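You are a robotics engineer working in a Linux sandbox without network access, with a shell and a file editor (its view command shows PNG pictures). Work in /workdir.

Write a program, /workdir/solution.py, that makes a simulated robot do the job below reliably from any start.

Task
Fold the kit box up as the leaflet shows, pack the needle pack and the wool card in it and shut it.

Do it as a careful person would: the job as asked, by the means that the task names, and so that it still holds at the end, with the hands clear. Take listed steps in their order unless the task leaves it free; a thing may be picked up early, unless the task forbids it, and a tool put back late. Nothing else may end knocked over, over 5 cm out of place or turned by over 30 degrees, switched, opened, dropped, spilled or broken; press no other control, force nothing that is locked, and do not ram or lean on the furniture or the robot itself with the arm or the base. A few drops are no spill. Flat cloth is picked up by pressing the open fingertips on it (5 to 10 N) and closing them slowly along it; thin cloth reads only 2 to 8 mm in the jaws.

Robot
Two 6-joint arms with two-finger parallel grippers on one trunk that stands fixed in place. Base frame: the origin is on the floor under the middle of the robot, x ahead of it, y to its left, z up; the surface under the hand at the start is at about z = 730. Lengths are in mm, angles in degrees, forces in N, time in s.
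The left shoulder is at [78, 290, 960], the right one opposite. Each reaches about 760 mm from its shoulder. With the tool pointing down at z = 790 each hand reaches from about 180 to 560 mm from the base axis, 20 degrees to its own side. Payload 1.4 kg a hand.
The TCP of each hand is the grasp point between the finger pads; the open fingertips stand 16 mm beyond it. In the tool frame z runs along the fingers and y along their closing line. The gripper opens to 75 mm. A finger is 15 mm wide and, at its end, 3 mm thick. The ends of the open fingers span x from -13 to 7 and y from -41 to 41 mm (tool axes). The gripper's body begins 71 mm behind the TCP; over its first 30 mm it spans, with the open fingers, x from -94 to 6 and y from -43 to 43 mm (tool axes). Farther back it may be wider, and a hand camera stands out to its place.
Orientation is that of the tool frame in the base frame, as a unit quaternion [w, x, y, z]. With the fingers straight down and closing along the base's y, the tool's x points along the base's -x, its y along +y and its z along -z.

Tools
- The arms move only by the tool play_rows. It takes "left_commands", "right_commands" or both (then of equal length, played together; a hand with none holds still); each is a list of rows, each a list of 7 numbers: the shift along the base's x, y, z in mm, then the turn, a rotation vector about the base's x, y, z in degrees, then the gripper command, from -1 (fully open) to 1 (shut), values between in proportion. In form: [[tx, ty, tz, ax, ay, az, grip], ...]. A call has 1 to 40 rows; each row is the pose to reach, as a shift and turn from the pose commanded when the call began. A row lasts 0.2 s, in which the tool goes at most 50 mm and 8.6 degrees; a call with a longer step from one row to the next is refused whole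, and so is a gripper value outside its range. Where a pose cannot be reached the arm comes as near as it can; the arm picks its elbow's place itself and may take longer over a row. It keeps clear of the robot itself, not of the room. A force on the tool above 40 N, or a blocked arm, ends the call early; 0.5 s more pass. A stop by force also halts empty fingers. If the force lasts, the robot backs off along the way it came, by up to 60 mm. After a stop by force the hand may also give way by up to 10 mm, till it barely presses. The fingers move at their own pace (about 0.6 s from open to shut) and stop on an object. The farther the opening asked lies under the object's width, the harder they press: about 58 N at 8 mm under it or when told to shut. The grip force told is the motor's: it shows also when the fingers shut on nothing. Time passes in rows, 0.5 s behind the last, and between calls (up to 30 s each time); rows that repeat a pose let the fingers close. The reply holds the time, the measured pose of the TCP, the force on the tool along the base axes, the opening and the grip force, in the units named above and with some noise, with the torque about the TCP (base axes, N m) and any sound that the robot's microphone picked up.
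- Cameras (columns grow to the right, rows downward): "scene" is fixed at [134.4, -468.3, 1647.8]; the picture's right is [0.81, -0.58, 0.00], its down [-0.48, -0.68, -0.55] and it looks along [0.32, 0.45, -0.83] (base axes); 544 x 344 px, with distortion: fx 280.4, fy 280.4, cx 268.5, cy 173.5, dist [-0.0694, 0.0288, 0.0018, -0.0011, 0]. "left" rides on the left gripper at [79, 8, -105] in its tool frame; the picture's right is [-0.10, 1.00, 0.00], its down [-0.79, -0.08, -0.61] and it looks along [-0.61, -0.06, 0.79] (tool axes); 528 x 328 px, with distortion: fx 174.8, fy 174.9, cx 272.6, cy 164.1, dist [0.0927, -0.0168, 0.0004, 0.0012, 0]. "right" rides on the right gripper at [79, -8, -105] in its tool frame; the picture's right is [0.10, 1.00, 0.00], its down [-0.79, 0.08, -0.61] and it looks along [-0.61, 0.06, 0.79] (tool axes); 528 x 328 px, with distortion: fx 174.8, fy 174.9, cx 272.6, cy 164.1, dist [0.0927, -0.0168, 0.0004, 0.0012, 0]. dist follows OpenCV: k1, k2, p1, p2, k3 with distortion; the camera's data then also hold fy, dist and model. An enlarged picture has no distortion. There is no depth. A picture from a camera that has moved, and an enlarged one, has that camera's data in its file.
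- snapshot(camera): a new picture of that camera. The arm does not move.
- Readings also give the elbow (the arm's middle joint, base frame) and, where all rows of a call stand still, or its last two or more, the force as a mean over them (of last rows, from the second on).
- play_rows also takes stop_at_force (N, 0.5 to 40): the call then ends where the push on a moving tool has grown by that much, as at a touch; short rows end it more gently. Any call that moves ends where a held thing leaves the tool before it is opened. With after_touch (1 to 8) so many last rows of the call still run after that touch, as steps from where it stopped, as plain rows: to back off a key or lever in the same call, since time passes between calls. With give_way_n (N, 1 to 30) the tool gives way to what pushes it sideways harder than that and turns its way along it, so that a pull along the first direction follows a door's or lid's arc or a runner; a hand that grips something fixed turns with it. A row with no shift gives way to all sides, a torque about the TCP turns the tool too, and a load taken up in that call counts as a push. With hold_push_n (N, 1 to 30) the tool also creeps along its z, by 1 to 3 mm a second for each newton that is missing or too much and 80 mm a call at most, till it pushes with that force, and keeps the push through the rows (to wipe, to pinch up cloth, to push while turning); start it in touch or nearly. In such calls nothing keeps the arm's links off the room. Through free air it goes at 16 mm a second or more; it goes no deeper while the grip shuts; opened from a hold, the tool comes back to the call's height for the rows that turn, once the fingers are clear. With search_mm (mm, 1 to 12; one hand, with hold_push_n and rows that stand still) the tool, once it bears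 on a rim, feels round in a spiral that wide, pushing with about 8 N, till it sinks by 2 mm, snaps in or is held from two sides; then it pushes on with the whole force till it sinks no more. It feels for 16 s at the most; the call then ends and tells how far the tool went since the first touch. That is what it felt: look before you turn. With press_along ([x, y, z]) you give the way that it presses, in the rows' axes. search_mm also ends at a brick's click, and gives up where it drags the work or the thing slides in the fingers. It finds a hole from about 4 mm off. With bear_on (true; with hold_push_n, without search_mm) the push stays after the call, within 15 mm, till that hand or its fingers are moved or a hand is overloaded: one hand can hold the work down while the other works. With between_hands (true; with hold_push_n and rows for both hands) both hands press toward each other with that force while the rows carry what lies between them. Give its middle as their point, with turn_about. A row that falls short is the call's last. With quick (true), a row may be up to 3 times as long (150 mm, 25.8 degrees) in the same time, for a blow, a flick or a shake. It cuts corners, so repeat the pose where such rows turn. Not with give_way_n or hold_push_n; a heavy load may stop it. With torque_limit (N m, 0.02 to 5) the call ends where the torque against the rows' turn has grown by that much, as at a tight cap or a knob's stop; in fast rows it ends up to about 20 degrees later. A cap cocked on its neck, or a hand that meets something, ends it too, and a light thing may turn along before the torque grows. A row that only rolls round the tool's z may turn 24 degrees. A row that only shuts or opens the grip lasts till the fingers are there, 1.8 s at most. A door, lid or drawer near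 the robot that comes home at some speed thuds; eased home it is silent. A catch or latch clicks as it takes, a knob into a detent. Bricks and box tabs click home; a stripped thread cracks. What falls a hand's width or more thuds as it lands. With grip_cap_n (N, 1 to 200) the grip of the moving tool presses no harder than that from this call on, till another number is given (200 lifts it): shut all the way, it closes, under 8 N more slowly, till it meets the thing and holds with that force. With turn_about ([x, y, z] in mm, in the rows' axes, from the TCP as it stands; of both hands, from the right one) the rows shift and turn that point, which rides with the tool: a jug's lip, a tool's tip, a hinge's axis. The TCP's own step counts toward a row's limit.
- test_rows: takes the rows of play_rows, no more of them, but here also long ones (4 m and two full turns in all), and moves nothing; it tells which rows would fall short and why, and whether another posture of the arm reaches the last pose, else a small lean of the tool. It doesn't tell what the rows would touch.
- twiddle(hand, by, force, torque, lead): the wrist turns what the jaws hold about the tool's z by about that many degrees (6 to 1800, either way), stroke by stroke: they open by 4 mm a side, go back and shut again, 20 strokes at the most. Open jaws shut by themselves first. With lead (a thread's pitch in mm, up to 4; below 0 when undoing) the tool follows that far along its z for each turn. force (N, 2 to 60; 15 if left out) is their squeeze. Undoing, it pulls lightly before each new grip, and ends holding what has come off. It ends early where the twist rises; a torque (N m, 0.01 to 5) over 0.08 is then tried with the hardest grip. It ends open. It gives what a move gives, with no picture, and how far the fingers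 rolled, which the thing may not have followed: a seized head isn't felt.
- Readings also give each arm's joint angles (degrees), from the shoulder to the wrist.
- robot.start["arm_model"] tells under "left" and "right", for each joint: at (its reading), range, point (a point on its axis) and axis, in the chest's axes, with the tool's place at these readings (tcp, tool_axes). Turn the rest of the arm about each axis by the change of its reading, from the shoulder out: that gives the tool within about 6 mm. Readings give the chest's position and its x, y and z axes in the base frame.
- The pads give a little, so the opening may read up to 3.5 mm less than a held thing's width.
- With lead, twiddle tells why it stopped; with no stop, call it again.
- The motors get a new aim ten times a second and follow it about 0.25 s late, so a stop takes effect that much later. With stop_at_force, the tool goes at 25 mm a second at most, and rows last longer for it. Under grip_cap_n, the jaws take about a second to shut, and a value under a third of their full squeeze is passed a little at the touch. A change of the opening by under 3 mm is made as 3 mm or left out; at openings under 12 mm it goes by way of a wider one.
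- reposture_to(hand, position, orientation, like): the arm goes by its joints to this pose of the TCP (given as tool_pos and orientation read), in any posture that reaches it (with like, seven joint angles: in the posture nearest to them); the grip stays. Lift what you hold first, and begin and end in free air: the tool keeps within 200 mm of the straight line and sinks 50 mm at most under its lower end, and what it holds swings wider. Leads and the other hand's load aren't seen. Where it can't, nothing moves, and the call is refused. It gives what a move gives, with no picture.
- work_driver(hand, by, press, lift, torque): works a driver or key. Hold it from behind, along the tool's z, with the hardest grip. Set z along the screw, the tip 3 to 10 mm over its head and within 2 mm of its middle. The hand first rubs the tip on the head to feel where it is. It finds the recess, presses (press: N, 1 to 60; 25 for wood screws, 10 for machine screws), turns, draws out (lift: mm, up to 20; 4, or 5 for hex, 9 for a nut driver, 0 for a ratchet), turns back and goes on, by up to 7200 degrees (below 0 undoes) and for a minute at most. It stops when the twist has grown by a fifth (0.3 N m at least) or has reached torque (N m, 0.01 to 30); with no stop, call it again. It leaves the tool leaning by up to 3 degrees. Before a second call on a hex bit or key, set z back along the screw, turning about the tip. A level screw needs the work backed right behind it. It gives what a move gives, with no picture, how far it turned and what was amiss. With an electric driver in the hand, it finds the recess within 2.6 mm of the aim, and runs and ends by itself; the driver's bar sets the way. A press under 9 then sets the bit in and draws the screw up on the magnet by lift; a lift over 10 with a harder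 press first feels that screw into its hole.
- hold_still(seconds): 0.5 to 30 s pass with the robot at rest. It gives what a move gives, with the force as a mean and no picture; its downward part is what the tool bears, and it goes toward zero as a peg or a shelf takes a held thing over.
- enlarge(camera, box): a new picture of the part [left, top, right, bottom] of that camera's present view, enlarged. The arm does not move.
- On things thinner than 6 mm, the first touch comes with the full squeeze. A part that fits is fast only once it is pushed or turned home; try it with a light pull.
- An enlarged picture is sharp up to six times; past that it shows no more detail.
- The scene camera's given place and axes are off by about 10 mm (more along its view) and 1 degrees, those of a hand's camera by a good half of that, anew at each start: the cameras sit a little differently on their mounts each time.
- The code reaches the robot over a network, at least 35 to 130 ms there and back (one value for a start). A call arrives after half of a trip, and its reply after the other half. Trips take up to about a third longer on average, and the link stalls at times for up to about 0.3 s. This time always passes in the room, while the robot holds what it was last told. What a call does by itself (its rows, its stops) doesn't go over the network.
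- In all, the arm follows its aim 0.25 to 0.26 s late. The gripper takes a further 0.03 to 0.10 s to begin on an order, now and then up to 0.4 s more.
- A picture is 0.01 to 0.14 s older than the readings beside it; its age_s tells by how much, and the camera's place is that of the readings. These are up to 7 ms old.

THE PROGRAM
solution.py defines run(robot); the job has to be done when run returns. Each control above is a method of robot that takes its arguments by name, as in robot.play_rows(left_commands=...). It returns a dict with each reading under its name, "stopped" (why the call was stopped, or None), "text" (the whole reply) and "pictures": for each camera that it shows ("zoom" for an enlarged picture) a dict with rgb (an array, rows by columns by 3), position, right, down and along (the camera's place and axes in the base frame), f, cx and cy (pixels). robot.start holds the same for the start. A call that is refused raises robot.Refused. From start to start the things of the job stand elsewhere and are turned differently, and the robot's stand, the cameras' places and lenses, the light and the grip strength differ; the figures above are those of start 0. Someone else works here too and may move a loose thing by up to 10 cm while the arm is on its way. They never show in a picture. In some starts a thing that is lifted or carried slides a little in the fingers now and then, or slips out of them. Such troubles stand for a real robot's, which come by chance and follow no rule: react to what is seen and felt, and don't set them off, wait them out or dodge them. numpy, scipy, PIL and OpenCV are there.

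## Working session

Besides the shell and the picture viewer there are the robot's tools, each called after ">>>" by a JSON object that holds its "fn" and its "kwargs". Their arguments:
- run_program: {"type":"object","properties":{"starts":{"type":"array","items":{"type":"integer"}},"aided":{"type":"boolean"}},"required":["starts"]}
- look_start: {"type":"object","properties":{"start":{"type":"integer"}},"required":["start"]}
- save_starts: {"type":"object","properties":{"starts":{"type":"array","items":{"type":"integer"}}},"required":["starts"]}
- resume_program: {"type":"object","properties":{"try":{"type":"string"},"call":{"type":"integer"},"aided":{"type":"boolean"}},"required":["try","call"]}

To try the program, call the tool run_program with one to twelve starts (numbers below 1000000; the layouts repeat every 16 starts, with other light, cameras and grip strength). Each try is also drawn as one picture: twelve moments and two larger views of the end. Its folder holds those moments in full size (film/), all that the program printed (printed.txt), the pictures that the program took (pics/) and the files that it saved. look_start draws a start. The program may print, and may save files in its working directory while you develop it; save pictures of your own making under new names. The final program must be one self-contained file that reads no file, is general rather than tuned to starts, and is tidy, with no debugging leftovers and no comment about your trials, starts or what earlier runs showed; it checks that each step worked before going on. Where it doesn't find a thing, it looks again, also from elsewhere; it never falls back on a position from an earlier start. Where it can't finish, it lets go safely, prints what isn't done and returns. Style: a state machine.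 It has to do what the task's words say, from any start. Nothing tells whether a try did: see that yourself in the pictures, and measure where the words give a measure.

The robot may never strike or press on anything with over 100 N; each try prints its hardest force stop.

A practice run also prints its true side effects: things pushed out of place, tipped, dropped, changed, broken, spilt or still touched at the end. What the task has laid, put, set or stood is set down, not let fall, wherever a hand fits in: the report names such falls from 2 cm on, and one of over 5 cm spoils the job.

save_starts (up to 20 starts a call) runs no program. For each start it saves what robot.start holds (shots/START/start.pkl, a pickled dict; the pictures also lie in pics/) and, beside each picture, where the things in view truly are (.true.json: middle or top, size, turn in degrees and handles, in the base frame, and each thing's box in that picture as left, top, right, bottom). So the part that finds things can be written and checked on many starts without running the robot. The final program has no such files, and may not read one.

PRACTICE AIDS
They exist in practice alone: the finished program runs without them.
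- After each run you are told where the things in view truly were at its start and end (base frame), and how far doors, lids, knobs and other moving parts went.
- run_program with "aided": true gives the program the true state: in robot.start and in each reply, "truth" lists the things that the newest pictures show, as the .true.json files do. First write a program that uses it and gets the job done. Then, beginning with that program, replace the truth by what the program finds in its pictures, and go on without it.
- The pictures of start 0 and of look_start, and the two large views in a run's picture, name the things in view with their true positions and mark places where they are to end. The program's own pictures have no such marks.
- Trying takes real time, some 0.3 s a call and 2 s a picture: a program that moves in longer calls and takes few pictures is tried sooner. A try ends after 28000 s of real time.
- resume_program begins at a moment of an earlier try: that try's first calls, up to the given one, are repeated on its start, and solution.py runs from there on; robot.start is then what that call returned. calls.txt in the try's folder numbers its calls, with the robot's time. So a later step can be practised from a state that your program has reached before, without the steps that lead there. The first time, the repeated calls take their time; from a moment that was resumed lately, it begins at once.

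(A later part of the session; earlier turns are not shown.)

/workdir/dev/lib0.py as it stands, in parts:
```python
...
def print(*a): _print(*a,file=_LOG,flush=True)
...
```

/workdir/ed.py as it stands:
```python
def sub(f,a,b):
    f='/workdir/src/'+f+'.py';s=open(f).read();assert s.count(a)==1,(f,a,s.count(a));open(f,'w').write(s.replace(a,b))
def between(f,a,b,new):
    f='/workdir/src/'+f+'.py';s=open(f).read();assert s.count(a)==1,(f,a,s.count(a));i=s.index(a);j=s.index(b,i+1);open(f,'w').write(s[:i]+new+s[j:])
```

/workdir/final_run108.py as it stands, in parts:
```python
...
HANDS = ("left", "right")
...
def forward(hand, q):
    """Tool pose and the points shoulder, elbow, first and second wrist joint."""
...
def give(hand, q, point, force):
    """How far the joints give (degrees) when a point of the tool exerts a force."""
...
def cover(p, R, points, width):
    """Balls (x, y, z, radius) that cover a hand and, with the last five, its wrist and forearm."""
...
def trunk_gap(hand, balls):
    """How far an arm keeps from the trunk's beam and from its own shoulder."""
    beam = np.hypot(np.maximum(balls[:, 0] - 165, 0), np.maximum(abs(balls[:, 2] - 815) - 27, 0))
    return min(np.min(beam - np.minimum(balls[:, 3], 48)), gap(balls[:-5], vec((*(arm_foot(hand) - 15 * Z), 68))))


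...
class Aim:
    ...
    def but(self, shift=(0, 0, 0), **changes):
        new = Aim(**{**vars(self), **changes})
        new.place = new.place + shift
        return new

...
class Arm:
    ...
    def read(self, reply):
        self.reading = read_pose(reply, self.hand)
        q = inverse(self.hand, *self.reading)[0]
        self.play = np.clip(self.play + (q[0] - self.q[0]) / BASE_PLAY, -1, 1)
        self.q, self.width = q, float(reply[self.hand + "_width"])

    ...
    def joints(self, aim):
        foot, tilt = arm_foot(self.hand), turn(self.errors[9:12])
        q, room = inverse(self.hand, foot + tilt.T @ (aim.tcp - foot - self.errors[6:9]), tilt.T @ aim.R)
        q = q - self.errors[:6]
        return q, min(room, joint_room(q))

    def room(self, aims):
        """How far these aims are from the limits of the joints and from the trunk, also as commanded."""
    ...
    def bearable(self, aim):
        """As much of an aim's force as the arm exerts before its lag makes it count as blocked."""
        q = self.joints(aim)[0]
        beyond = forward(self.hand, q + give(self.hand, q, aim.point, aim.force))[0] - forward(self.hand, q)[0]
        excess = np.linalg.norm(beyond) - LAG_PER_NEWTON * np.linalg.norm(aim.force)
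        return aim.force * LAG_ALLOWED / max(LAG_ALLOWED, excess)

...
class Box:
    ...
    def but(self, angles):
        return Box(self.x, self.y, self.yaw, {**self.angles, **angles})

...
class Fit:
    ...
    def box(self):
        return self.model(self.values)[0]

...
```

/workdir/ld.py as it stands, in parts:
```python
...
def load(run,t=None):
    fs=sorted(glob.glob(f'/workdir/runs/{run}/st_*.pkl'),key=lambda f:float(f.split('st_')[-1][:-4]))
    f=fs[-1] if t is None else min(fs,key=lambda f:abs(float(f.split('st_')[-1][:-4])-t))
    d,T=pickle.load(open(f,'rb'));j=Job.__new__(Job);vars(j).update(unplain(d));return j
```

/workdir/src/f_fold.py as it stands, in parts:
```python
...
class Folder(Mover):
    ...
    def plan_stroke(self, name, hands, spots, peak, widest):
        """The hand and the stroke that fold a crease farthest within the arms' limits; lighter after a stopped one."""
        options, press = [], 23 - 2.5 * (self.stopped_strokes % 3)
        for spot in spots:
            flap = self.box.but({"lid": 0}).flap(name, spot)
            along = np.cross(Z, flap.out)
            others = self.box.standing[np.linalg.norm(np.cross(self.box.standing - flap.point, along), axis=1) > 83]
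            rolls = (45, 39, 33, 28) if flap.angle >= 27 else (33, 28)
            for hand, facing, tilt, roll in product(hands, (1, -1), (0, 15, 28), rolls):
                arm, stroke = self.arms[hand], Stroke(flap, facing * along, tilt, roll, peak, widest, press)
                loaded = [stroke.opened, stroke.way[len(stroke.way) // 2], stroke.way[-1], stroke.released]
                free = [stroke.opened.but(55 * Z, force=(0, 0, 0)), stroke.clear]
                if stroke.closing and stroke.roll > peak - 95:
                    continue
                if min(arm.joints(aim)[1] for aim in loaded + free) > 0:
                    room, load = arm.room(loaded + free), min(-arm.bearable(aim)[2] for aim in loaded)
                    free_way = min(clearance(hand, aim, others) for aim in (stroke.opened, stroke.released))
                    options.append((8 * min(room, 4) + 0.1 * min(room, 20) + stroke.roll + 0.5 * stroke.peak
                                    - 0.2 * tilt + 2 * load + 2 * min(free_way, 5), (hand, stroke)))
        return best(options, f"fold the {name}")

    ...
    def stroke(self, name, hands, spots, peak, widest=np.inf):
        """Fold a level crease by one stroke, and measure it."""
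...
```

View /workdir/runs/115_start136/film.png

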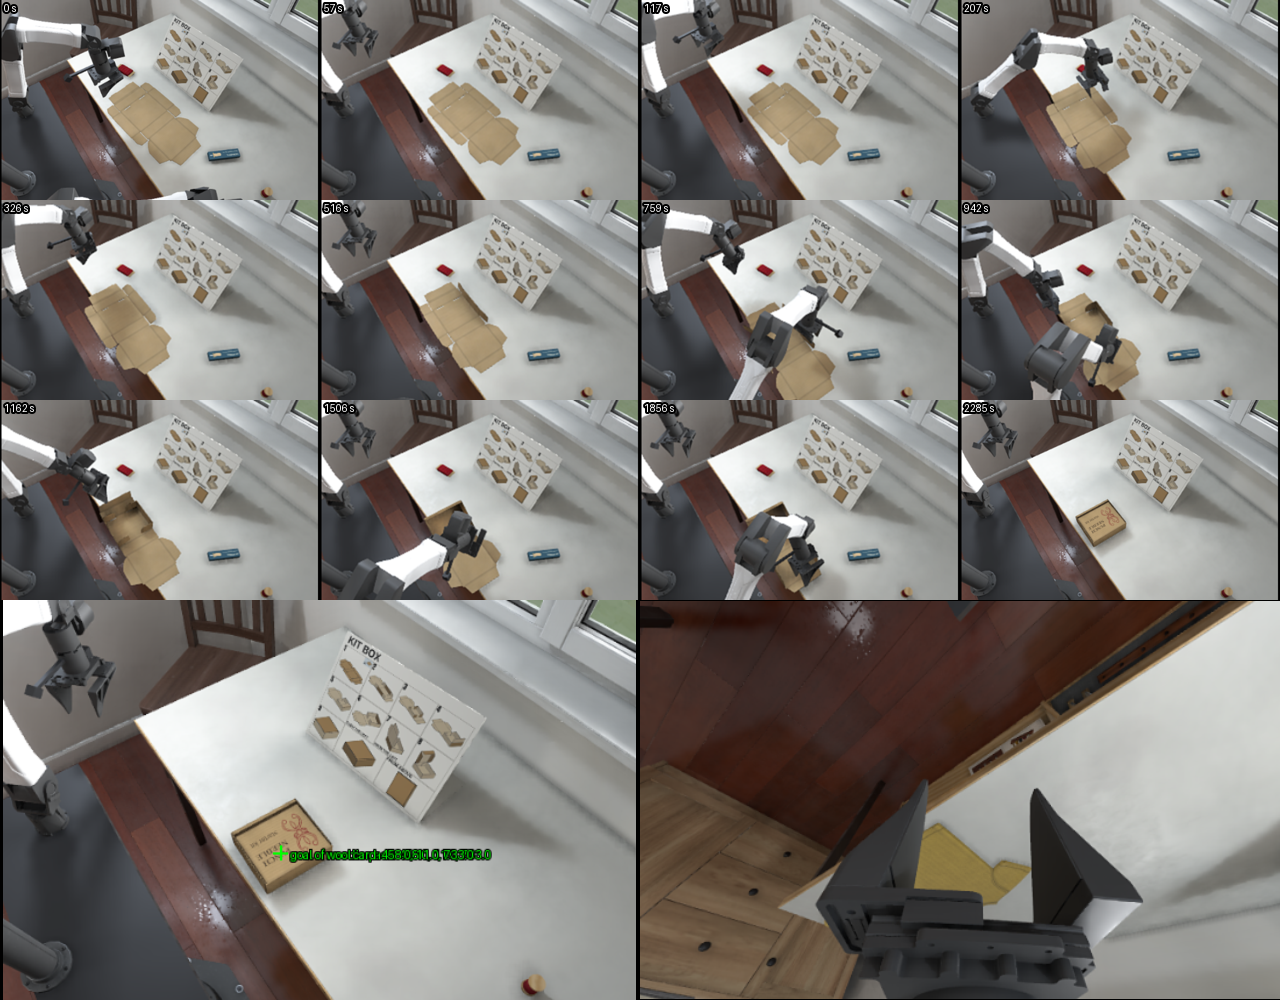

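View /workdir/runs/115_start147/film.png

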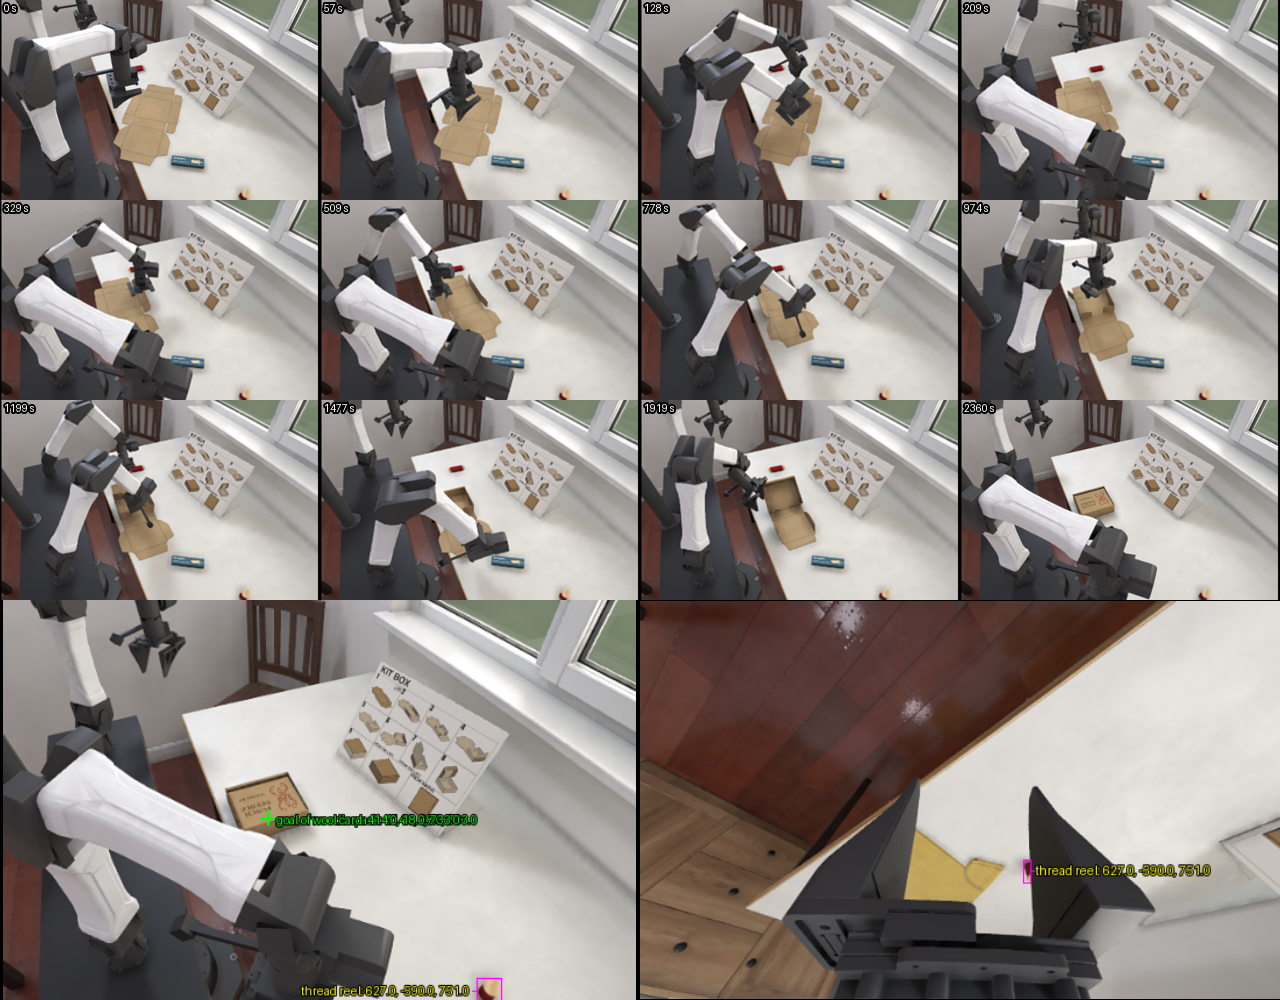

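```bash
cd /workdir; sed -n '/== pack/,$p' runs/115_start136/log.txt | cut -c1-200; echo; grep -n -B6 -A6 "stroke:1417" runs/115_start144/log.txt | cut -c1-220; grep -h -A3 "== inspect" runs/115_*/log.txt | grep -c mismatch; for d in runs/115_*; do echo $d $(grep mismatch $d/log.txt | awk '{printf "%d ", $2}'); done
```

```text
== pack #1020 t=2034.0 real=974 
  found needle pack [ 668.7 -336.7] 149 None calls 4
  transfer needle pack ('right', array([ 4.9, -1.6, -8.6]))
  shift_of needle pack 38.6
  see r (416,15,175)  q0.99/148/1
  inside needle pack False None
  found needle pack [ 634.2 -296.4] 147 None calls 2
  transfer needle pack ('right', array([ 4.2, -2.7, -8.7]))
  shift_of needle pack 4.3
  see r (415,15,176)  q0.90/146/1
  inside needle pack True None
  found wool card [595.4 347. ] 106 None calls 5
  transfer wool card ('left', array([ 1.8, -1.3, -9.8]))
  shift_of wool card 2.8
  see l (410,14,176)  q0.97/88/1
  inside wool card True None
== shut #1090 t=2155.0 real=1030 
  shut_lid #1090-1123
  see l (415,7,176)  bw=87 l=93 q0.99/342/2
== inspect #1129 t=2220.7 real=1062 
  mismatch -10139
  mismatch -8764
  mismatch -7406
  mismatch -7406
  mismatch -6606
  mismatch -4917
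== leave_edge #1141 t=2250.2 real=1072 
  see r (470,9,177)  q0.98/223/1
END None #1155 t=2285.3 real=1082 

111-  see l (460,-54,4)  q0.99/180/1 TIP None
112-  stroke llw l cam+1 tilt0 roll33 d10 peak40 N23 room10
113-  see l (455,-53,3)  llw=16 q0.91/337/2 TIP None
114-  stroke llw l cam+1 tilt0 roll33 d22 peak67 N23 room8
115-  see l (456,-54,3)  llw=30 q0.83/322/2 TIP None
116-  stroke llw l cam+1 tilt28 roll45 d22 peak157 N23 room0
117:  NOTE lid_creases/stroke:1417 row 2 (left hand): the force on the tool passed its limit at 59 N (the readings are from after the stop); the commanded pose is now the measured one
118:  TROUBLE Trouble('the robot stopped a move') ['lid_creases:2062', 'stroke:1417', 'move:365', 'move_both:374', 'play:410']
119-  see l (517,-61,-1)  llw=61 rlw=95 lf=12 q0.89/431/3 TIP None
120-  lead #1067-1075
121-  see l (470,-51,2)  q0.85/105/1 TIP None
122-  stroke llw l cam-1 tilt0 roll33 d38 peak167 N20 room4
123-  see l (469,-47,3)  llw=97 q0.84/297/2 TIP None
124-  lead #1104-1112
36
runs/115_start136 -10139 -8764 -7406 -7406 -6606 -4917
runs/115_start137 -21437 -19994 -8558 -8171 -11226 -9708
runs/115_start138 -22043 -20545 -9519 -8644 -11486 -9672
runs/115_start139 -23631 -22052 -9538 -7671 -12245 -10356
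runs/115_start140 -21766 -20105 -9760 -8052 -11743 -9744
runs/115_start141 -20903 -19325 -9050 -7726 -10551 -8462
runs/115_start142 -21616 -20071 -9277 -8236 -11398 -9449
runs/115_start143 -21952 -20461 -9810 -8112 -12212 -10471
runs/115_start144 -12374 -10783 -9028 -8013 -10997 -9510
runs/115_start145 -13145 -11597 -9605 -7832 -11072 -8943
runs/115_start146 -21383 -19884 -9342 -7579 -11242 -9088
runs/115_start147 -22936 -21412 -10854 -9729 -9763 -7763
```

```bash
cd /workdir; grep -n "stroke:1417" -B14 -A3 runs/115_start144/calls_log.txt | cut -c1-200 | tail -30; cat src/b_arm.py
```

```text
1226-   #1164 stroke/roll_over:1401 l[-16.  248.3  -1. ] m[ 1.  -1.3  4. ] w58.4 g12 F21 L45 | 
1227-   #1165 stroke/roll_over:1401 l[-16.  248.7  -1.1] m[ 1.  -1.7  4.8] w50.8 g8 F22 L44 | 
1228-   #1166 stroke/roll_over:1401 l[-15.9 248.7  -2.5] m[ 0.9 -1.6  6.8] w41.3 g0 F22 L51 | 
1229-   #1167 stroke/roll_over:1401 l[-15.7 248.8  -2.8] m[ 0.7 -1.8  7.4] w37.4 g0 F20 L61 | 
1230-   #1168 stroke/roll_over:1404 l[-15.9 248.9  -2.9] m[ 0.9 -1.8  7.5] w37.4 g0 F22 L61 | 
1231-   #1169 stroke/roll_over:1406 l[-15.2 253.6   1.9] m[ 0.2 -6.5  2.8] w74.5 g0 F12 L31 | 
1232-   #1170 stroke/roll_over:1406 l[-16.6 254.1   4.6] m[ 1.6 -7.   0. ] w74.9 g0 F2 L10 | 
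1233:   #1171 lid_creases/stroke:1417 l[-17.2 252.9  12.5] m[ 2.2 -5.8  0.1] w74.9 g0 F1 L11 | 
1234-   #1172 lid_creases/stroke:1418 l[-14.4 246.7  60.1] m[-0.6  0.4 -0.8] w74.9 g0 F3 L7 | 
1235-   #1173 look/travel:1080 l[-34.3 255.8 169.4] m[-1.8 -4.6  1. ] w74.9 g0 F2 L7 | 
1236-   #1174 look/travel:1080 l[-57.1 209.8 160.5] m[-0.6 -5.2  2.5] w74.9 g0 F2 L7 | 
--
1244-   #1181 approach/settle:423 l[-10.9 242.3  10.4] m[-4.1 -0.9 -1.4] w74.9 g0 F2 L13 | 
1245-   #1182 approach/settle:423 l[-17.  241.2   9.2] m[ 2.   0.3 -0.2] w74.9 g0 F1 L9 | 
1246-   #1183 approach/settle:423 l[-13.1 242.    9.6] m[-1.9 -0.5 -0.6] w74.9 g0 F2 L5 | 
1247-   #1184 stroke/roll_over:1399 l[-14.8 245.8   1.6] m[-0.2 -4.3  1.4] w74.9 g0 F5 L10 | 
1248-   #1185 stroke/roll_over:1399 l[-15.1 246.6  -0.7] m[ 0.1 -5.1  3.7] w74.9 g0 F21 L44 | 
1249-   #1186 stroke/roll_over:1401 l[-15.5 242.9  -1. ] m[ 0.5 -1.4  4. ] w54.2 g2 F21 L46 | 
1250-   #1187 stroke/roll_over:1401 l[-15.3 240.9  -1.6] m[0.3 0.6 5.3] w43.0 g0 F22 L43 | 
1251-   #1188 stroke/roll_over:1401 l[-15.2 240.3  -2.5] m[0.2 1.2 6.8] w24.1 g2 F22 L52 | 
1252-   #1189 stroke/roll_over:1401 l[-15.1 240.4  -3.3] m[0.1 1.1 7.9] w15.7 g0 F21 L61 | 
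1253-   #1190 stroke/roll_over:1403 l[-15.2 244.2  -1. ] m[ 0.2 -2.7  5.6] w19.2 g0 F22 L66 | 
1254-   #1191 stroke/roll_over:1403 l[-14.9 244.   -0.6] m[-0.1 -2.5  5.2] w22.4 g0 F20 L61 | 
1255-   #1192 stroke/roll_over:1404 l[-15.  244.   -0.7] m[-0.  -2.5  5.3] w22.4 g0 F21 L61 | 
1256-   #1193 stroke/roll_over:1406 l[-14.6 245.7   2.1] m[-0.4 -4.2  2.6] w74.5 g0 F12 L29 | 
1257-   #1194 stroke/roll_over:1406 l[-15.3 247.4   5.2] m[ 0.3 -5.9 -0.6] w74.9 g0 F2 L8 | 
1258:   #1195 lid_creases/stroke:1417 l[-15.5 246.9  14.2] m[ 0.5 -5.4 -1.6] w74.9 g0 F1 L10 | 
1259-   #1196 lid_creases/stroke:1418 l[-16.2 241.2  60.7] m[ 1.2  0.3 -1.4] w74.9 g0 F3 L6 | 
1260-   #1197 look/travel:1080 l[-24.7 154.2 105.7] m[-0.6 -3.9  0.7] w74.9 g0 F1 L6 | 
1261-   #1199 look/travel:1080 l[-61.2 227.8 159.5] m[-0.5 -3.8  1.8] w74.9 g0 F2 L4 | 


# ---------------------------------------------------------------- motion

TIP = vec(0, 0, 16)
OPEN = 75.0
LAG_ALLOWED, LAG_PER_NEWTON = 44.0, 4.0


class Aim:
    """A true pose for one point of the tool, an opening, and a force to exert with that point."""

    def __init__(self, place, R, width=None, point=TIP, force=(0, 0, 0)):
        self.place, self.R, self.width = np.asarray(place, float), R, width
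        self.point, self.force = np.asarray(point, float), np.asarray(force, float)

    @property
    def tcp(self):
        return self.place - self.R @ self.point

    def but(self, shift=(0, 0, 0), **changes):
        new = Aim(**{**vars(self), **changes})
        new.place = new.place + shift
        return new

    def about(self, point):
        return self.but(place=self.tcp + self.R @ point, point=point)

    def steps_to(self, goal, stride, swing):
        start = self.about(goal.point)
        rotation = rotvec(goal.R @ start.R.T)
        count = int(np.ceil(max(np.linalg.norm(goal.place - start.place) / stride, np.linalg.norm(rotation) / swing,
                                np.linalg.norm(goal.force - start.force) / 5, 1e-6)))
        width = start.width if goal.width is None else goal.width
        return [Aim(start.place + (goal.place - start.place) * t, turn(rotation * t) @ start.R, width, goal.point,
                    start.force + (goal.force - start.force) * t) for t in np.arange(1, count + 1) / count]


class Arm:
    """One arm: how its readings relate to the truth, and what it was last told."""

    def __init__(self, hand, reply):
        self.hand = hand
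        self.errors = np.zeros(18)   # joint zeros, the foot's shift and turn, the camera's shift and turn
        self.command = read_pose(reply, hand)
        self.q = inverse(hand, *self.command)[0]
        self.play = 0.0
        self.drift = np.zeros(6)
        self.trim = np.zeros(6)
        self.unsure = False          # after a stop, the commanded pose is known only roughly
        self.read(reply)
        self.aim = Aim(*self.pose(), self.width, np.zeros(3))

    def read(self, reply):
        self.reading = read_pose(reply, self.hand)
        q = inverse(self.hand, *self.reading)[0]
        self.play = np.clip(self.play + (q[0] - self.q[0]) / BASE_PLAY, -1, 1)
        self.q, self.width = q, float(reply[self.hand + "_width"])

    def true_pose(self, q, play, errors):
        p, R, _ = forward(self.hand, q + errors[:6] - BASE_PLAY * play * np.eye(6)[0])
        foot, tilt = arm_foot(self.hand), turn(errors[9:12])
        return foot + errors[6:9] + tilt @ (p - foot), tilt @ R

    def pose(self):
        return self.true_pose(self.q, self.play, self.errors)

    def place(self, point=TIP):
        p, R = self.pose()
        return p + R @ point

    def joints(self, aim):
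        foot, tilt = arm_foot(self.hand), turn(self.errors[9:12])
        q, room = inverse(self.hand, foot + tilt.T @ (aim.tcp - foot - self.errors[6:9]), tilt.T @ aim.R)
        q = q - self.errors[:6]
        return q, min(room, joint_room(q))

    def room(self, aims):
        """How far these aims are from the limits of the joints and from the trunk, also as commanded."""
        least = np.inf
        for aim in aims:
            q, room = self.joints(aim)
            if room < 0:
                return room
            if aim.force.any():
                q = q + give(self.hand, q, aim.point, self.bearable(aim))
            least = min(least, room, joint_room(q), trunk_gap(self.hand, cover(*forward(self.hand, q), aim.width)))
        return least

    def aim_at(self, q, width):
        return Aim(*self.true_pose(q, 0, self.errors), width, np.zeros(3)).about(TIP)

    def reachable(self, aim):
        """The aim, or one near it that is within the limits of the joints and off the trunk."""
        for _ in range(12):
            q, room = self.joints(aim)
            if room < 3:
                q[2] = max(q[2], FOREARM_BEND + 14)
                q = np.clip(q, JOINT_RANGE[:, 0] + 3, JOINT_RANGE[:, 1] - 3)
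                aim = self.aim_at(q, aim.width)
            if trunk_gap(self.hand, cover(*forward(self.hand, q), aim.width)) > 16:
                break
            aim = aim.but(8 * X + 5 * Z)
        return aim

    def bearable(self, aim):
        """As much of an aim's force as the arm exerts before its lag makes it count as blocked."""
        q = self.joints(aim)[0]
        beyond = forward(self.hand, q + give(self.hand, q, aim.point, aim.force))[0] - forward(self.hand, q)[0]
        excess = np.linalg.norm(beyond) - LAG_PER_NEWTON * np.linalg.norm(aim.force)
        return aim.force * LAG_ALLOWED / max(LAG_ALLOWED, excess)

    def rest(self):
        """Take the measured pose as the aim."""
        self.aim = Aim(*self.pose(), self.aim.width, np.zeros(3))
        self.trim[:] = self.drift[:] = 0

    def regain(self):
        """In free air, tell the commanded pose from the reading."""
        self.command, self.unsure = forward(self.hand, self.q + FRICTION_LAG * self.drift)[:2], False

    def path(self, aims, stride=30, swing=6):
        steps = [self.aim]
        for aim in aims:
            steps += steps[-1].steps_to(aim, stride, swing)
        return steps[1:]

    def order(self, aim):
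        """The pose to command so that friction and the soft joints leave the tool at the aim."""
        q = self.joints(aim)[0]
        self.drift = np.clip(self.drift + (q - self.joints(self.aim)[0]) / 0.15, -1, 1)
        self.aim = aim
        lead = FRICTION_LAG * self.drift + self.trim
        lead[0] += BASE_PLAY * self.drift[0]
        if aim.force.any():
            lead += give(self.hand, q, aim.point, self.bearable(aim))
        return forward(self.hand, q + lead)[:2]

    def miss(self):
        p, R = self.pose()
        return self.aim.place - p - R @ self.aim.point, rotvec(self.aim.R @ R.T)

    def correct(self):
        lag = self.joints(self.aim)[0] - self.q
        lag[0] += BASE_PLAY * self.play
        off = abs(lag) > vec(0.07, 0.08, 0.1, 0.2, 0.2, 0.3)
        self.drift[off] = np.sign(lag[off])
        self.trim[off] = np.clip(self.trim + lag, -2.5, 2.5)[off]


class Body:
    """Both arms, moved along true poses."""

    def __init__(self, robot):
        self.robot = robot
        self.arms = {hand: Arm(hand, robot.start) for hand in HANDS}
        self.carrying = []   # balls, in the tool frame, that cover what a hand carries
        self.clicks = 0

    def take(self, reply):
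        self.clicks += sum(line.count("click") for line in reply["text"].splitlines() if line.startswith("heard"))
        for arm in self.arms.values():
            arm.read(reply)
        return reply

    def move(self, hand, *aims, **options):
        self.move_both({hand: aims}, **options)

    def move_both(self, aims, stride=30, swing=6, **options):
        paths = {hand: self.arms[hand].path(way, stride, swing) for hand, way in aims.items()}
        for hand, path in paths.items():
            if min(self.arms[hand].joints(aim)[1] for aim in path) < -2:
                raise Trouble(f"the {hand} hand cannot reach a pose that it needs")
        count = max(map(len, paths.values()))
        for first in range(0, count, 20):
            self.play({hand: [path[min(i, len(path) - 1)] for i in range(first, min(first + 20, count))]
                       for hand, path in paths.items()}, options)

    def play(self, paths, options):
        """One call of rows. Card that slips from between the jaws is no reason to stop."""
        arms = [self.arms[hand] for hand in paths]
        poses, steps_done = [[arm.command for arm in arms]], []
        rows = {arm.hand + "_commands": [] for arm in arms}
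        for index, aims in enumerate(zip(*paths.values())):
            goals = [arm.order(aim) for arm, aim in zip(arms, aims)]
            steps = [(p - p0, rotvec(R @ R0.T)) for (p0, R0), (p, R) in zip(poses[-1], goals)]
            parts = 1 + int(max(max(np.linalg.norm(d) / 48, np.linalg.norm(r) / 8.4) for d, r in steps))
            for t in np.arange(1, parts + 1) / parts:
                steps_done.append(index)
                for arm, (p0, R0), (d, r) in zip(arms, poses[-1], steps):
                    row = [*(p0 + d * t - arm.command[0]), *rotvec(turn(r * t) @ R0 @ arm.command[1].T),
                           np.clip(1 - 2 * arm.aim.width / OPEN, -1, 1)]
                    rows[arm.hand + "_commands"].append([float(v) for v in row])
            poses.append(goals)
        reply = self.take(self.robot.play_rows(**rows, **options))
        stopped, short = reply["stopped"], re.findall(r"short by ([\d.]+) mm", reply["text"])
        for arm, goal in zip(arms, poses[-1]):
            arm.command = goal
            arm.unsure |= bool(short)
        if stopped:
            for arm in self.arms.values():
                arm.command, arm.unsure = arm.reading, True
            if "left the tool" in stopped and not self.carrying:
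                row = re.search(r"row (\d+)", stopped)
                first = steps_done[min(int(row.group(1)), len(steps_done)) - 1] if row else -1
                rest = {hand: path[first:] for hand, path in paths.items()}
                count = len(rest[arms[0].hand])
                return self.play({hand: rest.get(hand, [arm.aim] * count) for hand, arm in self.arms.items()
                                  if hand in rest or arm.aim.force.any()}, options)
            for arm in self.arms.values():
                arm.rest()
            raise Trouble("the robot stopped a move")
        if max(map(float, short), default=0) > 20:
            raise Trouble("a move fell short")

    def settle(self, *hands, within=1.0):
        """Work off what the tool trails its aim by, in free air."""
        for _ in range(4):
            late = [self.arms[hand] for hand in hands
                    if any(np.linalg.norm(m) > within * k for m, k in zip(self.arms[hand].miss(), (1, 0.8)))]
            if not late:
                return
            for arm in late:
                arm.correct()
            self.play({arm.hand: [arm.aim] for arm in late}, {})

    def grip(self, hand, width, cap=None):
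        options = {} if cap is None else {"grip_cap_n": cap}
        self.move(hand, self.arms[hand].aim.but(width=width), **options)
        return self.arms[hand].width

    def wait(self, seconds):
        self.take(self.robot.hold_still(seconds=seconds))
```

```bash
cd /workdir; grep -n "59 N" -B17 -A5 runs/115_start144/calls_log.txt | cut -c1-170; grep -h "passed its limit" runs/1[01]*/log.txt | grep -o "at [0-9]* N" | sort | uniq -c
```

```text
1092-  see l (456,-54,3)  llw=30 q0.83/322/2 TIP None
1093-STATE lid_creases 1040 2011.1
1094-  stroke llw l cam+1 tilt28 roll45 d22 peak157 N23 room0
1095-   #1041 approach/travel:1080 l[-108.2  197.2  130.8] m[ 0.3 -0.3 -1.8] w74.5 g0 F1 L1 | 
1096-   #1042 approach/travel:1080 l[-61.3 202.7  12.6] m[ 1.5  0.3 -3.6] w74.5 g0 F1 L9 | 
1097-   #1043 approach/settle:423 l[-59.7 204.3   7. ] m[-0.2 -1.3  2. ] w74.5 g0 F2 L4 | 
1098-   #1044 approach/settle:423 l[-59.8 203.7   7.7] m[-0.1 -0.7  1.3] w74.5 g0 F1 L3 | 
1099-   #1045 approach/settle:423 l[-58.8 203.   10.6] m[-1.1 -0.  -1.6] w74.5 g0 F1 L8 | 
1100-   #1046 approach/settle:423 l[-58.9 201.6   9.5] m[-0.9  1.4 -0.5] w74.5 g0 F2 L8 | 
1101-   #1047 stroke/roll_over:1399 l[-64.1 204.    0.8] m[ 4.2 -1.   2.2] w74.9 g1 F5 L33 | 
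1102-   #1048 stroke/roll_over:1399 l[-68.9 206.9  -3.9] m[ 9.  -3.9  6.9] w74.9 g1 F20 L102 | 
1103-   #1049 stroke/roll_over:1401 l[-72.5 208.2  -7. ] m[12.7 -5.2 10. ] w65.8 g0 F24 L95 | 
1104-   #1050 stroke/roll_over:1401 l[-66.8 206.8  -2.6] m[ 7.  -3.8  6.3] w54.2 g9 F22 L69 | 
1105-   #1051 stroke/roll_over:1401 l[-65.1 205.7  -2.1] m[ 5.3 -2.7  6.4] w44.8 g7 F25 L62 | 
1106-   #1052 stroke/roll_over:1401 l[-77.4 206.6  -3.2] m[17.5 -3.6  8.1] w34.6 g4 F23 L86 | 
1107-   #1053 stroke/roll_over:1401 l[-76.7 206.7  -2.1] m[16.8 -3.7  7.2] w33.2 g10 F30 L102 | 
1108-   #1054 stroke/roll_over:1403 l[-63.2 204.6  -1.7] m[ 3.3 -1.6  6.8] w19.6 g0 F30 L102 | 
1109:  NOTE lid_creases/stroke:1417 row 2 (left hand): the force on the tool passed its limit at 59 N (the readings are from after the stop); the commanded pose is now th
1110-   #1055 lid_creases/stroke:1417 l[-38.5 201.1  -2.5] m[-21.4   1.9  15.6] w54.2 g0 F2 L27 | 
1111-  TROUBLE Trouble('the robot stopped a move') ['lid_creases:2062', 'stroke:1417', 'move:365', 'move_both:374', 'play:410']
1112-   #1056 stand_clear/let_go:1103 l[-55.5 199.2  40.5] m[ 3.   1.  -4.3] w68.6 g0 F11 L5 | 
1113-   #1057 stand_clear/let_go:1104 l[ 21.3 199.   23.6] m[ 9.8  4.4 -4.7] w68.6 g0 F17 L16 | 
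1114-   #1058 travel/lift:1098 l[ 38.7 203.6  29. ] m[10.8 -4.2 13.1] w69.6 g0 F1 L26 | 
     35 at 40 N
      1 at 46 N
      1 at 59 N
```

```bash
cd /workdir; cat ld.py; cat src/a_geom.py | sed -n 1,198p; sed -n 1045,1058p runs/115_start144/calls.txt | cut -c1-200
```

```text
import sys,pickle,glob,os,numpy as np
src=''.join(open(f).read() for f in sorted(glob.glob('/workdir/src/[a-g]_*.py')))
exec(src,globals())
np.set_printoptions(precision=1,suppress=True,linewidth=200)
def unplain(o):
    if type(o) is tuple and len(o) and isinstance(o[0],str):
        if o[0]=='PATCH': return Patch(*o[1])
        x=globals()[o[1]].__new__(globals()[o[1]]);vars(x).update(unplain(o[2]));return x
    if type(o) is dict: return {k:unplain(v) for k,v in o.items()}
    return o
def load(run,t=None):
    fs=sorted(glob.glob(f'/workdir/runs/{run}/st_*.pkl'),key=lambda f:float(f.split('st_')[-1][:-4]))
    f=fs[-1] if t is None else min(fs,key=lambda f:abs(float(f.split('st_')[-1][:-4])-t))
    d,T=pickle.load(open(f,'rb'));j=Job.__new__(Job);vars(j).update(unplain(d));return j
"""Fold the kit box, pack the needle pack and the wool card in it, and shut it.

The hand cameras are first calibrated on the flat blank. From then on a hinged model of the box is laid into their
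pictures after every fold, and a state machine picks the next step from the measured crease angles. The joints are
soft, so forces are exerted by commanding the arm beyond its aim by what the joints give.
"""
import copy
import re
from collections import Counter, namedtuple
from functools import cached_property
from itertools import product

import cv2
import numpy as np
from scipy.linalg import block_diag
from scipy.ndimage import map_coordinates
from scipy.optimize import least_squares
from scipy.spatial.distance import cdist
from scipy.spatial.transform import Rotation

X, Y, Z = np.eye(3)
TABLE = 730.0
HANDS = ("left", "right")


class Trouble(Exception):
    """A step cannot be done or has not worked."""


# ---------------------------------------------------------------- geometry

def vec(*values):
    return np.array(values, float)


def unit(v):
    return np.asarray(v, float) / np.linalg.norm(v)


def turn(rotvec):
    """Rotation matrix of a rotation vector in degrees."""
    x, y, z = np.radians(rotvec)
    angle = np.sqrt(x * x + y * y + z * z)
    if angle < 1e-12:
        return np.eye(3)
    k = np.array([[0, -z, y], [z, 0, -x], [-y, x, 0]]) / angle
    return np.eye(3) + np.sin(angle) * k + (1 - np.cos(angle)) * k @ k


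def rotvec(R):
    return np.degrees(Rotation.from_matrix(R).as_rotvec())


def tool_axes(along, camera_side):
    """Tool orientation with the fingers along one direction and the camera's side toward another."""
    z = unit(along)
    x = unit(camera_side - z * (camera_side @ z))
    return np.column_stack([x, np.cross(z, x), z])


def cosd(angle):
    return np.cos(np.radians(angle))


def sind(angle):
    return np.sin(np.radians(angle))


def asind(value):
    return np.degrees(np.arcsin(np.clip(value, -1, 1)))


def heading(angle):
    return vec(np.cos(np.radians(angle)), np.sin(np.radians(angle)), 0)


def bearing(v):
    return np.degrees(np.arctan2(v[1], v[0]))


def wrapped(angle):
    return (angle + 180) % 360 - 180


# ---------------------------------------------------------------- arm kinematics

JOINT_RANGE = vec([-148, 173], [-88, 118], [2, 175], [-88, 88], [2, 178], [-118, 118])
UPPER_ARM, FOREARM, FOREARM_BEND, WRIST_LINK = 264.0, 252.24, 13.76, 73.5
WRIST_IN_TOOL = vec(-44, 0, -166.5)
STIFFNESS = vec(70, 68, 68, 9.6, 9.6, 9.6)          # N m per radian
FRICTION_LAG = vec(0.15, 0.65, 0.55, 0.4, 0.38, 0.35)  # degrees
BASE_PLAY = 0.13                                   # degrees, in the first joint


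def other(hand):
    return HANDS[1 - HANDS.index(hand)]


def nearer_hand(place):
    return "left" if place[1] > 0 else "right"


def arm_foot(hand):
    return vec(60, 300 if hand == "left" else -300, 960)


def joint_room(q):
    return min(np.min(q - JOINT_RANGE[:, 0]), np.min(JOINT_RANGE[:, 1] - q))


def forward(hand, q):
    """Tool pose and the points shoulder, elbow, first and second wrist joint."""
    sign = -1 if hand == "left" else 1
    out = heading(sign * q[0])

    def link(angle):
        return out * np.sin(np.radians(angle)) + Z * np.cos(np.radians(angle))

    pitch = q[1] + q[2] + q[3]
    shoulder = arm_foot(hand) + 20 * out
    elbow = shoulder + UPPER_ARM * link(q[1])
    wrist = elbow + FOREARM * link(q[1] + q[2] - FOREARM_BEND)
    centre = wrist + WRIST_LINK * link(pitch)
    axis = link(pitch - 90)
    R = np.column_stack([-axis, vec(-out[1], out[0], 0), link(pitch)])
    R = turn(axis * sign * (90 - q[4])) @ R @ turn(Z * sign * q[5])
    return centre - R @ WRIST_IN_TOOL, R, (shoulder, elbow, wrist, centre)


def inverse(hand, p, R):
    """Joint angles for a tool pose, and the room left to the nearest limit (degrees or mm)."""
    sign = -1 if hand == "left" else 1
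    centre = p + R @ WRIST_IN_TOOL - arm_foot(hand)
    swing = bearing(centre)
    out = heading(swing)

    def link(angle):
        return out * np.sin(np.radians(angle)) + Z * np.cos(np.radians(angle))

    z = R[:, 2]
    pitch = np.degrees(np.arctan2(z @ out, z[2])) % 360
    wrist = centre - WRIST_LINK * link(pitch) - 20 * out
    reach = np.linalg.norm(wrist)
    bend = np.arccos(np.clip((reach ** 2 - UPPER_ARM ** 2 - FOREARM ** 2) / (2 * UPPER_ARM * FOREARM), -1, 1))
    q2 = np.degrees(np.arctan2(wrist @ out, wrist[2])
                    - np.arctan2(FOREARM * np.sin(bend), UPPER_ARM + FOREARM * np.cos(bend)))
    q3 = np.degrees(bend) + FOREARM_BEND
    axis = link(pitch - 90)
    side = np.degrees(np.arctan2(np.cross(link(pitch), z) @ axis, link(pitch) @ z))
    roll = (turn(axis * side) @ np.column_stack([-axis, vec(-out[1], out[0], 0), link(pitch)])).T @ R
    q = vec(sign * swing, q2, q3, pitch - q2 - q3, 90 - sign * side,
            sign * np.degrees(np.arctan2(roll[1, 0], roll[0, 0])))
    return q, min(joint_room(q), UPPER_ARM + FOREARM - reach)


def give(hand, q, point, force):
    """How far the joints give (degrees) when a point of the tool exerts a force."""
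    sign = -1 if hand == "left" else 1
    p, R, (shoulder, elbow, wrist, centre) = forward(hand, q)
    level = heading(sign * q[0] + 90)
    axes = vec(sign * Z, level, level, level, sign * np.cross(level, unit(centre - wrist)), sign * R[:, 2])
    levers = p + R @ point - vec(arm_foot(hand), shoulder, elbow, wrist, centre, centre)
    return np.degrees((axes * np.cross(levers, force)).sum(1) / 1000 / STIFFNESS)


HAND_CAMERA = vec(79, 0, -105)
FINGER_BALLS = vec((0, 2, 10, 7), (-10, 4, -12, 16), (-14, 10, -48, 22), (-50, 10, -48, 22), (-72, 3, -60, 24))
PALM_BALLS = vec((-18, 25, -86, 30), (-18, -25, -86, 30), (-70, 25, -86, 32), (-70, -25, -86, 32),
                 (-44, 0, -125, 38), (*HAND_CAMERA, 25), (40, 0, -100, 12))


def cover(p, R, points, width):
    """Balls (x, y, z, radius) that cover a hand and, with the last five, its wrist and forearm."""
    finger = FINGER_BALLS + (0, width / 2, 0, 0)
    balls = np.vstack([finger, finger * (1, -1, 1, 1), PALM_BALLS])
    balls[:, :3] = p + balls[:, :3] @ R.T
    _, elbow, wrist, centre = points
    forearm = [(*(wrist + (elbow - wrist) * t), 50) for t in (0.3, 0.6, 1)]
    return np.vstack([balls, (*centre, 70), (*wrist, 68), *forearm])


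def bulk(hand, aim):
    return cover(aim.tcp, aim.R, forward(hand, inverse(hand, aim.tcp, aim.R)[0])[2], aim.width)


def gap(one, two):
    return np.min(cdist(one[:, :3], two[:, :3]) - one[:, 3:] - two[:, 3])


def trunk_gap(hand, balls):
    """How far an arm keeps from the trunk's beam and from its own shoulder."""
    beam = np.hypot(np.maximum(balls[:, 0] - 165, 0), np.maximum(abs(balls[:, 2] - 815) - 27, 0))
    return min(np.min(beam - np.minimum(balls[:, 3], 48)), gap(balls[:-5], vec((*(arm_foot(hand) - 15 * Z), 68))))


def read_pose(reply, hand):
    w, x, y, z = reply[hand + "_orientation"]
    return vec(*reply[hand + "_tool_pos"]), Rotation.from_quat([x, y, z, w]).as_matrix()
1045 2021.0 s play_rows
1046 2021.7 s play_rows
1047 2022.9 s play_rows
1048 2024.2 s play_rows
1049 2025.0 s play_rows
1050 2026.7 s play_rows
1051 2028.5 s play_rows
1052 2030.2 s play_rows
1053 2031.3 s play_rows
1054 2032.2 s play_rows
1055 2033.0 s play_rows
1056 2034.8 s play_rows
1057 2036.2 s play_rows
1058 2037.1 s play_rows
```

```bash
cd /workdir; cat > /tmp/a.py <<'E'
exec(open('/workdir/ld.py').read())
j=load('115_start144',2011.1)
print(j.box.x,j.box.y,j.box.yaw,j.table_edge,j.stopped_strokes)
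_best=best
def best(o,w):
    for s,(h,k) in sorted(o,key=lambda x:-x[0])[:8]:
        arm=j.arms[h]
        print(round(s,1),h,k.tilt,round(k.roll),round(k.peak),k.side, 'room',round(arm.room([k.opened,k.way[-1],k.released]),1))
    return _best(o,w)
h,k=j.plan_stroke('left lid wing',['left'],[-10*j.box.back],167,np.inf)
arm=j.arms[h]
for a in [k.opened,*k.way,*k.closing,k.released,k.released.but(force=(0,0,0)),k.clear]:
    q,r=arm.joints(a);g=give(h,q,a.point,arm.bearable(a));print(q,round(r,1),g,round(trunk_gap(h,cover(*forward(h,q+g),a.width)),1),round(trunk_gap(h,cover(*forward(h,q),a.width)),1))
E
python3 /tmp/a.py; grep -h "  stroke" runs/1{01,04,15}_*/log.txt | grep -o "room[-0-9]*" | sort | uniq -c | sort -k2.5n | head -20
```

```text
455.6564664481002 -54.202519191888726 2.714032137341858 300.0 0
174.6 left 28 45 157 [-0.  1. -0.] room 0.1
171.4 left 15 39 94 [-0.  1. -0.] room 4.4
169.5 left 28 39 94 [-0.  1. -0.] room 11.4
167.3 left 0 39 94 [ 0. -1.  0.] room 3.1
163.7 left 0 33 84 [-0.  1. -0.] room 7.1
163.4 left 0 33 84 [ 0. -1.  0.] room 4.3
161.5 left 15 33 84 [-0.  1. -0.] room 15.2
159.3 left 28 33 84 [-0.  1. -0.] room 21.9
[ 21.4  27.9 129.1   9.1  63.3 -63. ] 45.0 [ 0.   6.7  4.4 10.1  3.6  2.7] 45.0 120.0
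[ 20.9  28.8 127.5  10.   63.2 -63.6] 46.6 [0.  6.7 4.3 9.2 4.  2.2] 65.9 137.5
[ 19.4  32.3 119.8  20.8  60.5 -64.9] 53.1 [0.  6.7 4.  5.3 5.3 1.4] 90.6 146.9
[ 18.   36.7 111.6  31.3  58.2 -66.4] 51.6 [0.  6.7 3.6 1.1 6.5 0.5] 117.1 157.4
[ 16.8  42.  102.7  41.8  56.1 -68.1] 44.7 [ 0.   6.7  3.3 -3.1  7.5 -0.4] 144.2 168.8
[ 15.8  47.9  93.3  52.4  54.2 -69.9] 34.1 [ 0.   6.7  2.9 -7.3  8.2 -1.2] 171.0 178.8
[ 14.9  54.7  83.   63.2  52.7 -71.8] 23.4 [  0.    6.6   2.5 -11.4   8.6  -2.1] 196.8 187.2
[ 14.1  62.2  71.6  74.4  51.4 -73.8] 12.1 [  0.    6.6   2.1 -15.3   8.7  -3. ] 214.7 193.3
[ 13.4  70.9  58.3  86.4  50.2 -75.9] 0.1 [  0.    6.6   1.7 -19.1   8.4  -3.8] 192.9 199.5
[ 13.2  73.8  54.   88.   50.4 -76.1] -1.5 [  0.    6.5   1.6 -20.1   8.6  -4.3] 185.4 202.5
[ 13.   75.5  51.4  89.   50.5 -76.2] -2.4 [  0.    6.5   1.6 -20.6   8.7  -4.5] 181.1 198.2
[ 13.8  66.1  65.1  84.2  50.  -75.4] 2.4 [  0.    6.6   1.9 -17.2   8.2  -2.9] 201.9 169.8
[ 13.8  66.1  65.1  84.2  50.  -75.4] 2.4 [0. 0. 0. 0. 0. 0.] 169.8 169.8
[ 16.3  38.1  94.8  59.6  54.3 -69.2] 26.9 [0. 0. 0. 0. 0. 0.] 153.7 153.7
      1 room0
      1 room3
      1 room48
      2 room49
      3 room45
      4 room42
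      5 room21
      5 room43
      6 room16
      6 room41
      7 room44
      8 room20
     10 room12
     10 room19
     10 room40
     11 room11
     13 room14
     14 room18
     15 room17
     15 room22
```

```bash
cd /workdir; python3 - <<'E'
from ed import *
sub('f_fold','''                loaded = [stroke.opened, stroke.way[len(stroke.way) // 2], stroke.way[-1], stroke.released]
''','''                middle = stroke.way[len(stroke.way) // 2]
                loaded = [stroke.opened, middle, stroke.way[-1], *stroke.closing[-1:], stroke.released]
''')
E
cat > /tmp/a.py <<'E'
# replay the stroke plans of run 115 with the changed check
exec(open('/workdir/ld.py').read())
import re,glob
n=ch=0
for d in sorted(glob.glob('/workdir/runs/115_*')):
    L=open(d+'/calls_log.txt').read().split('\n')
    for a,b in zip(L,L[1:]):
        m=re.match(r'  stroke (\w+) (\w) cam(\S+) tilt(\d+) roll(\d+) d(\d+) peak(\d+)',b)
        if a.startswith('STATE') and m and int(m[7])>95:
            j=load(d.split('/')[-1],float(a.split()[3]));B=j.box
            name={'ls':'left side','rs':'right side','llw':'left lid wing','rlw':'right lid wing','lf':'lid flap','iw':'inner wall'}[m[1]]
            if 'side' in name: r=j.plan_stroke(name,HANDS,[x*B.back for x in(-25,0,25)],130,np.inf)
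            elif 'wing' in name: r=j.plan_stroke(name,[j.lid_hand],[-10*B.back],167,np.inf)
            elif name=='lid flap' and a.split()[1]=='lid_creases': r=j.plan_stroke(name,[j.lid_hand],[-15*B.away],128+6*(B.angles[name]>54),np.inf)
            else: continue
            n+=1
            if (r[0][0],r[1].tilt,round(r[1].roll))!=(m[2],int(m[4]),int(m[5])):
                ch+=1;print(d[-3:],b.strip(),'->',r[0][0],r[1].tilt,round(r[1].roll),round(r[1].peak),round(j.arms[r[0]].room(r[1].way)))
print(n,ch)
E
time python3 /tmp/a.py
```

```text
139 stroke llw l cam+1 tilt0 roll45 d23 peak158 N23 room4 -> l 0 39 154 12
139 stroke llw l cam-1 tilt0 roll45 d44 peak167 N23 room4 -> l 15 45 167 5
142 stroke llw l cam+1 tilt15 roll39 d22 peak153 N23 room6 -> l 28 39 153 13
142 stroke llw l cam+1 tilt15 roll39 d25 peak156 N23 room4 -> l 28 39 156 12
144 stroke llw l cam+1 tilt28 roll45 d22 peak157 N23 room0 -> l 15 39 94 4
144 stroke llw l cam-1 tilt0 roll33 d38 peak167 N20 room4 -> l 0 28 167 8
145 stroke llw l cam+1 tilt0 roll39 d23 peak153 N23 room5 -> l 15 39 153 12
147 stroke rlw r cam-1 tilt0 roll33 d44 peak167 N23 room4 -> r 0 28 167 7
70 8
real	0m15.616s
user	0m15.391s
sys	0m0.094s
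```

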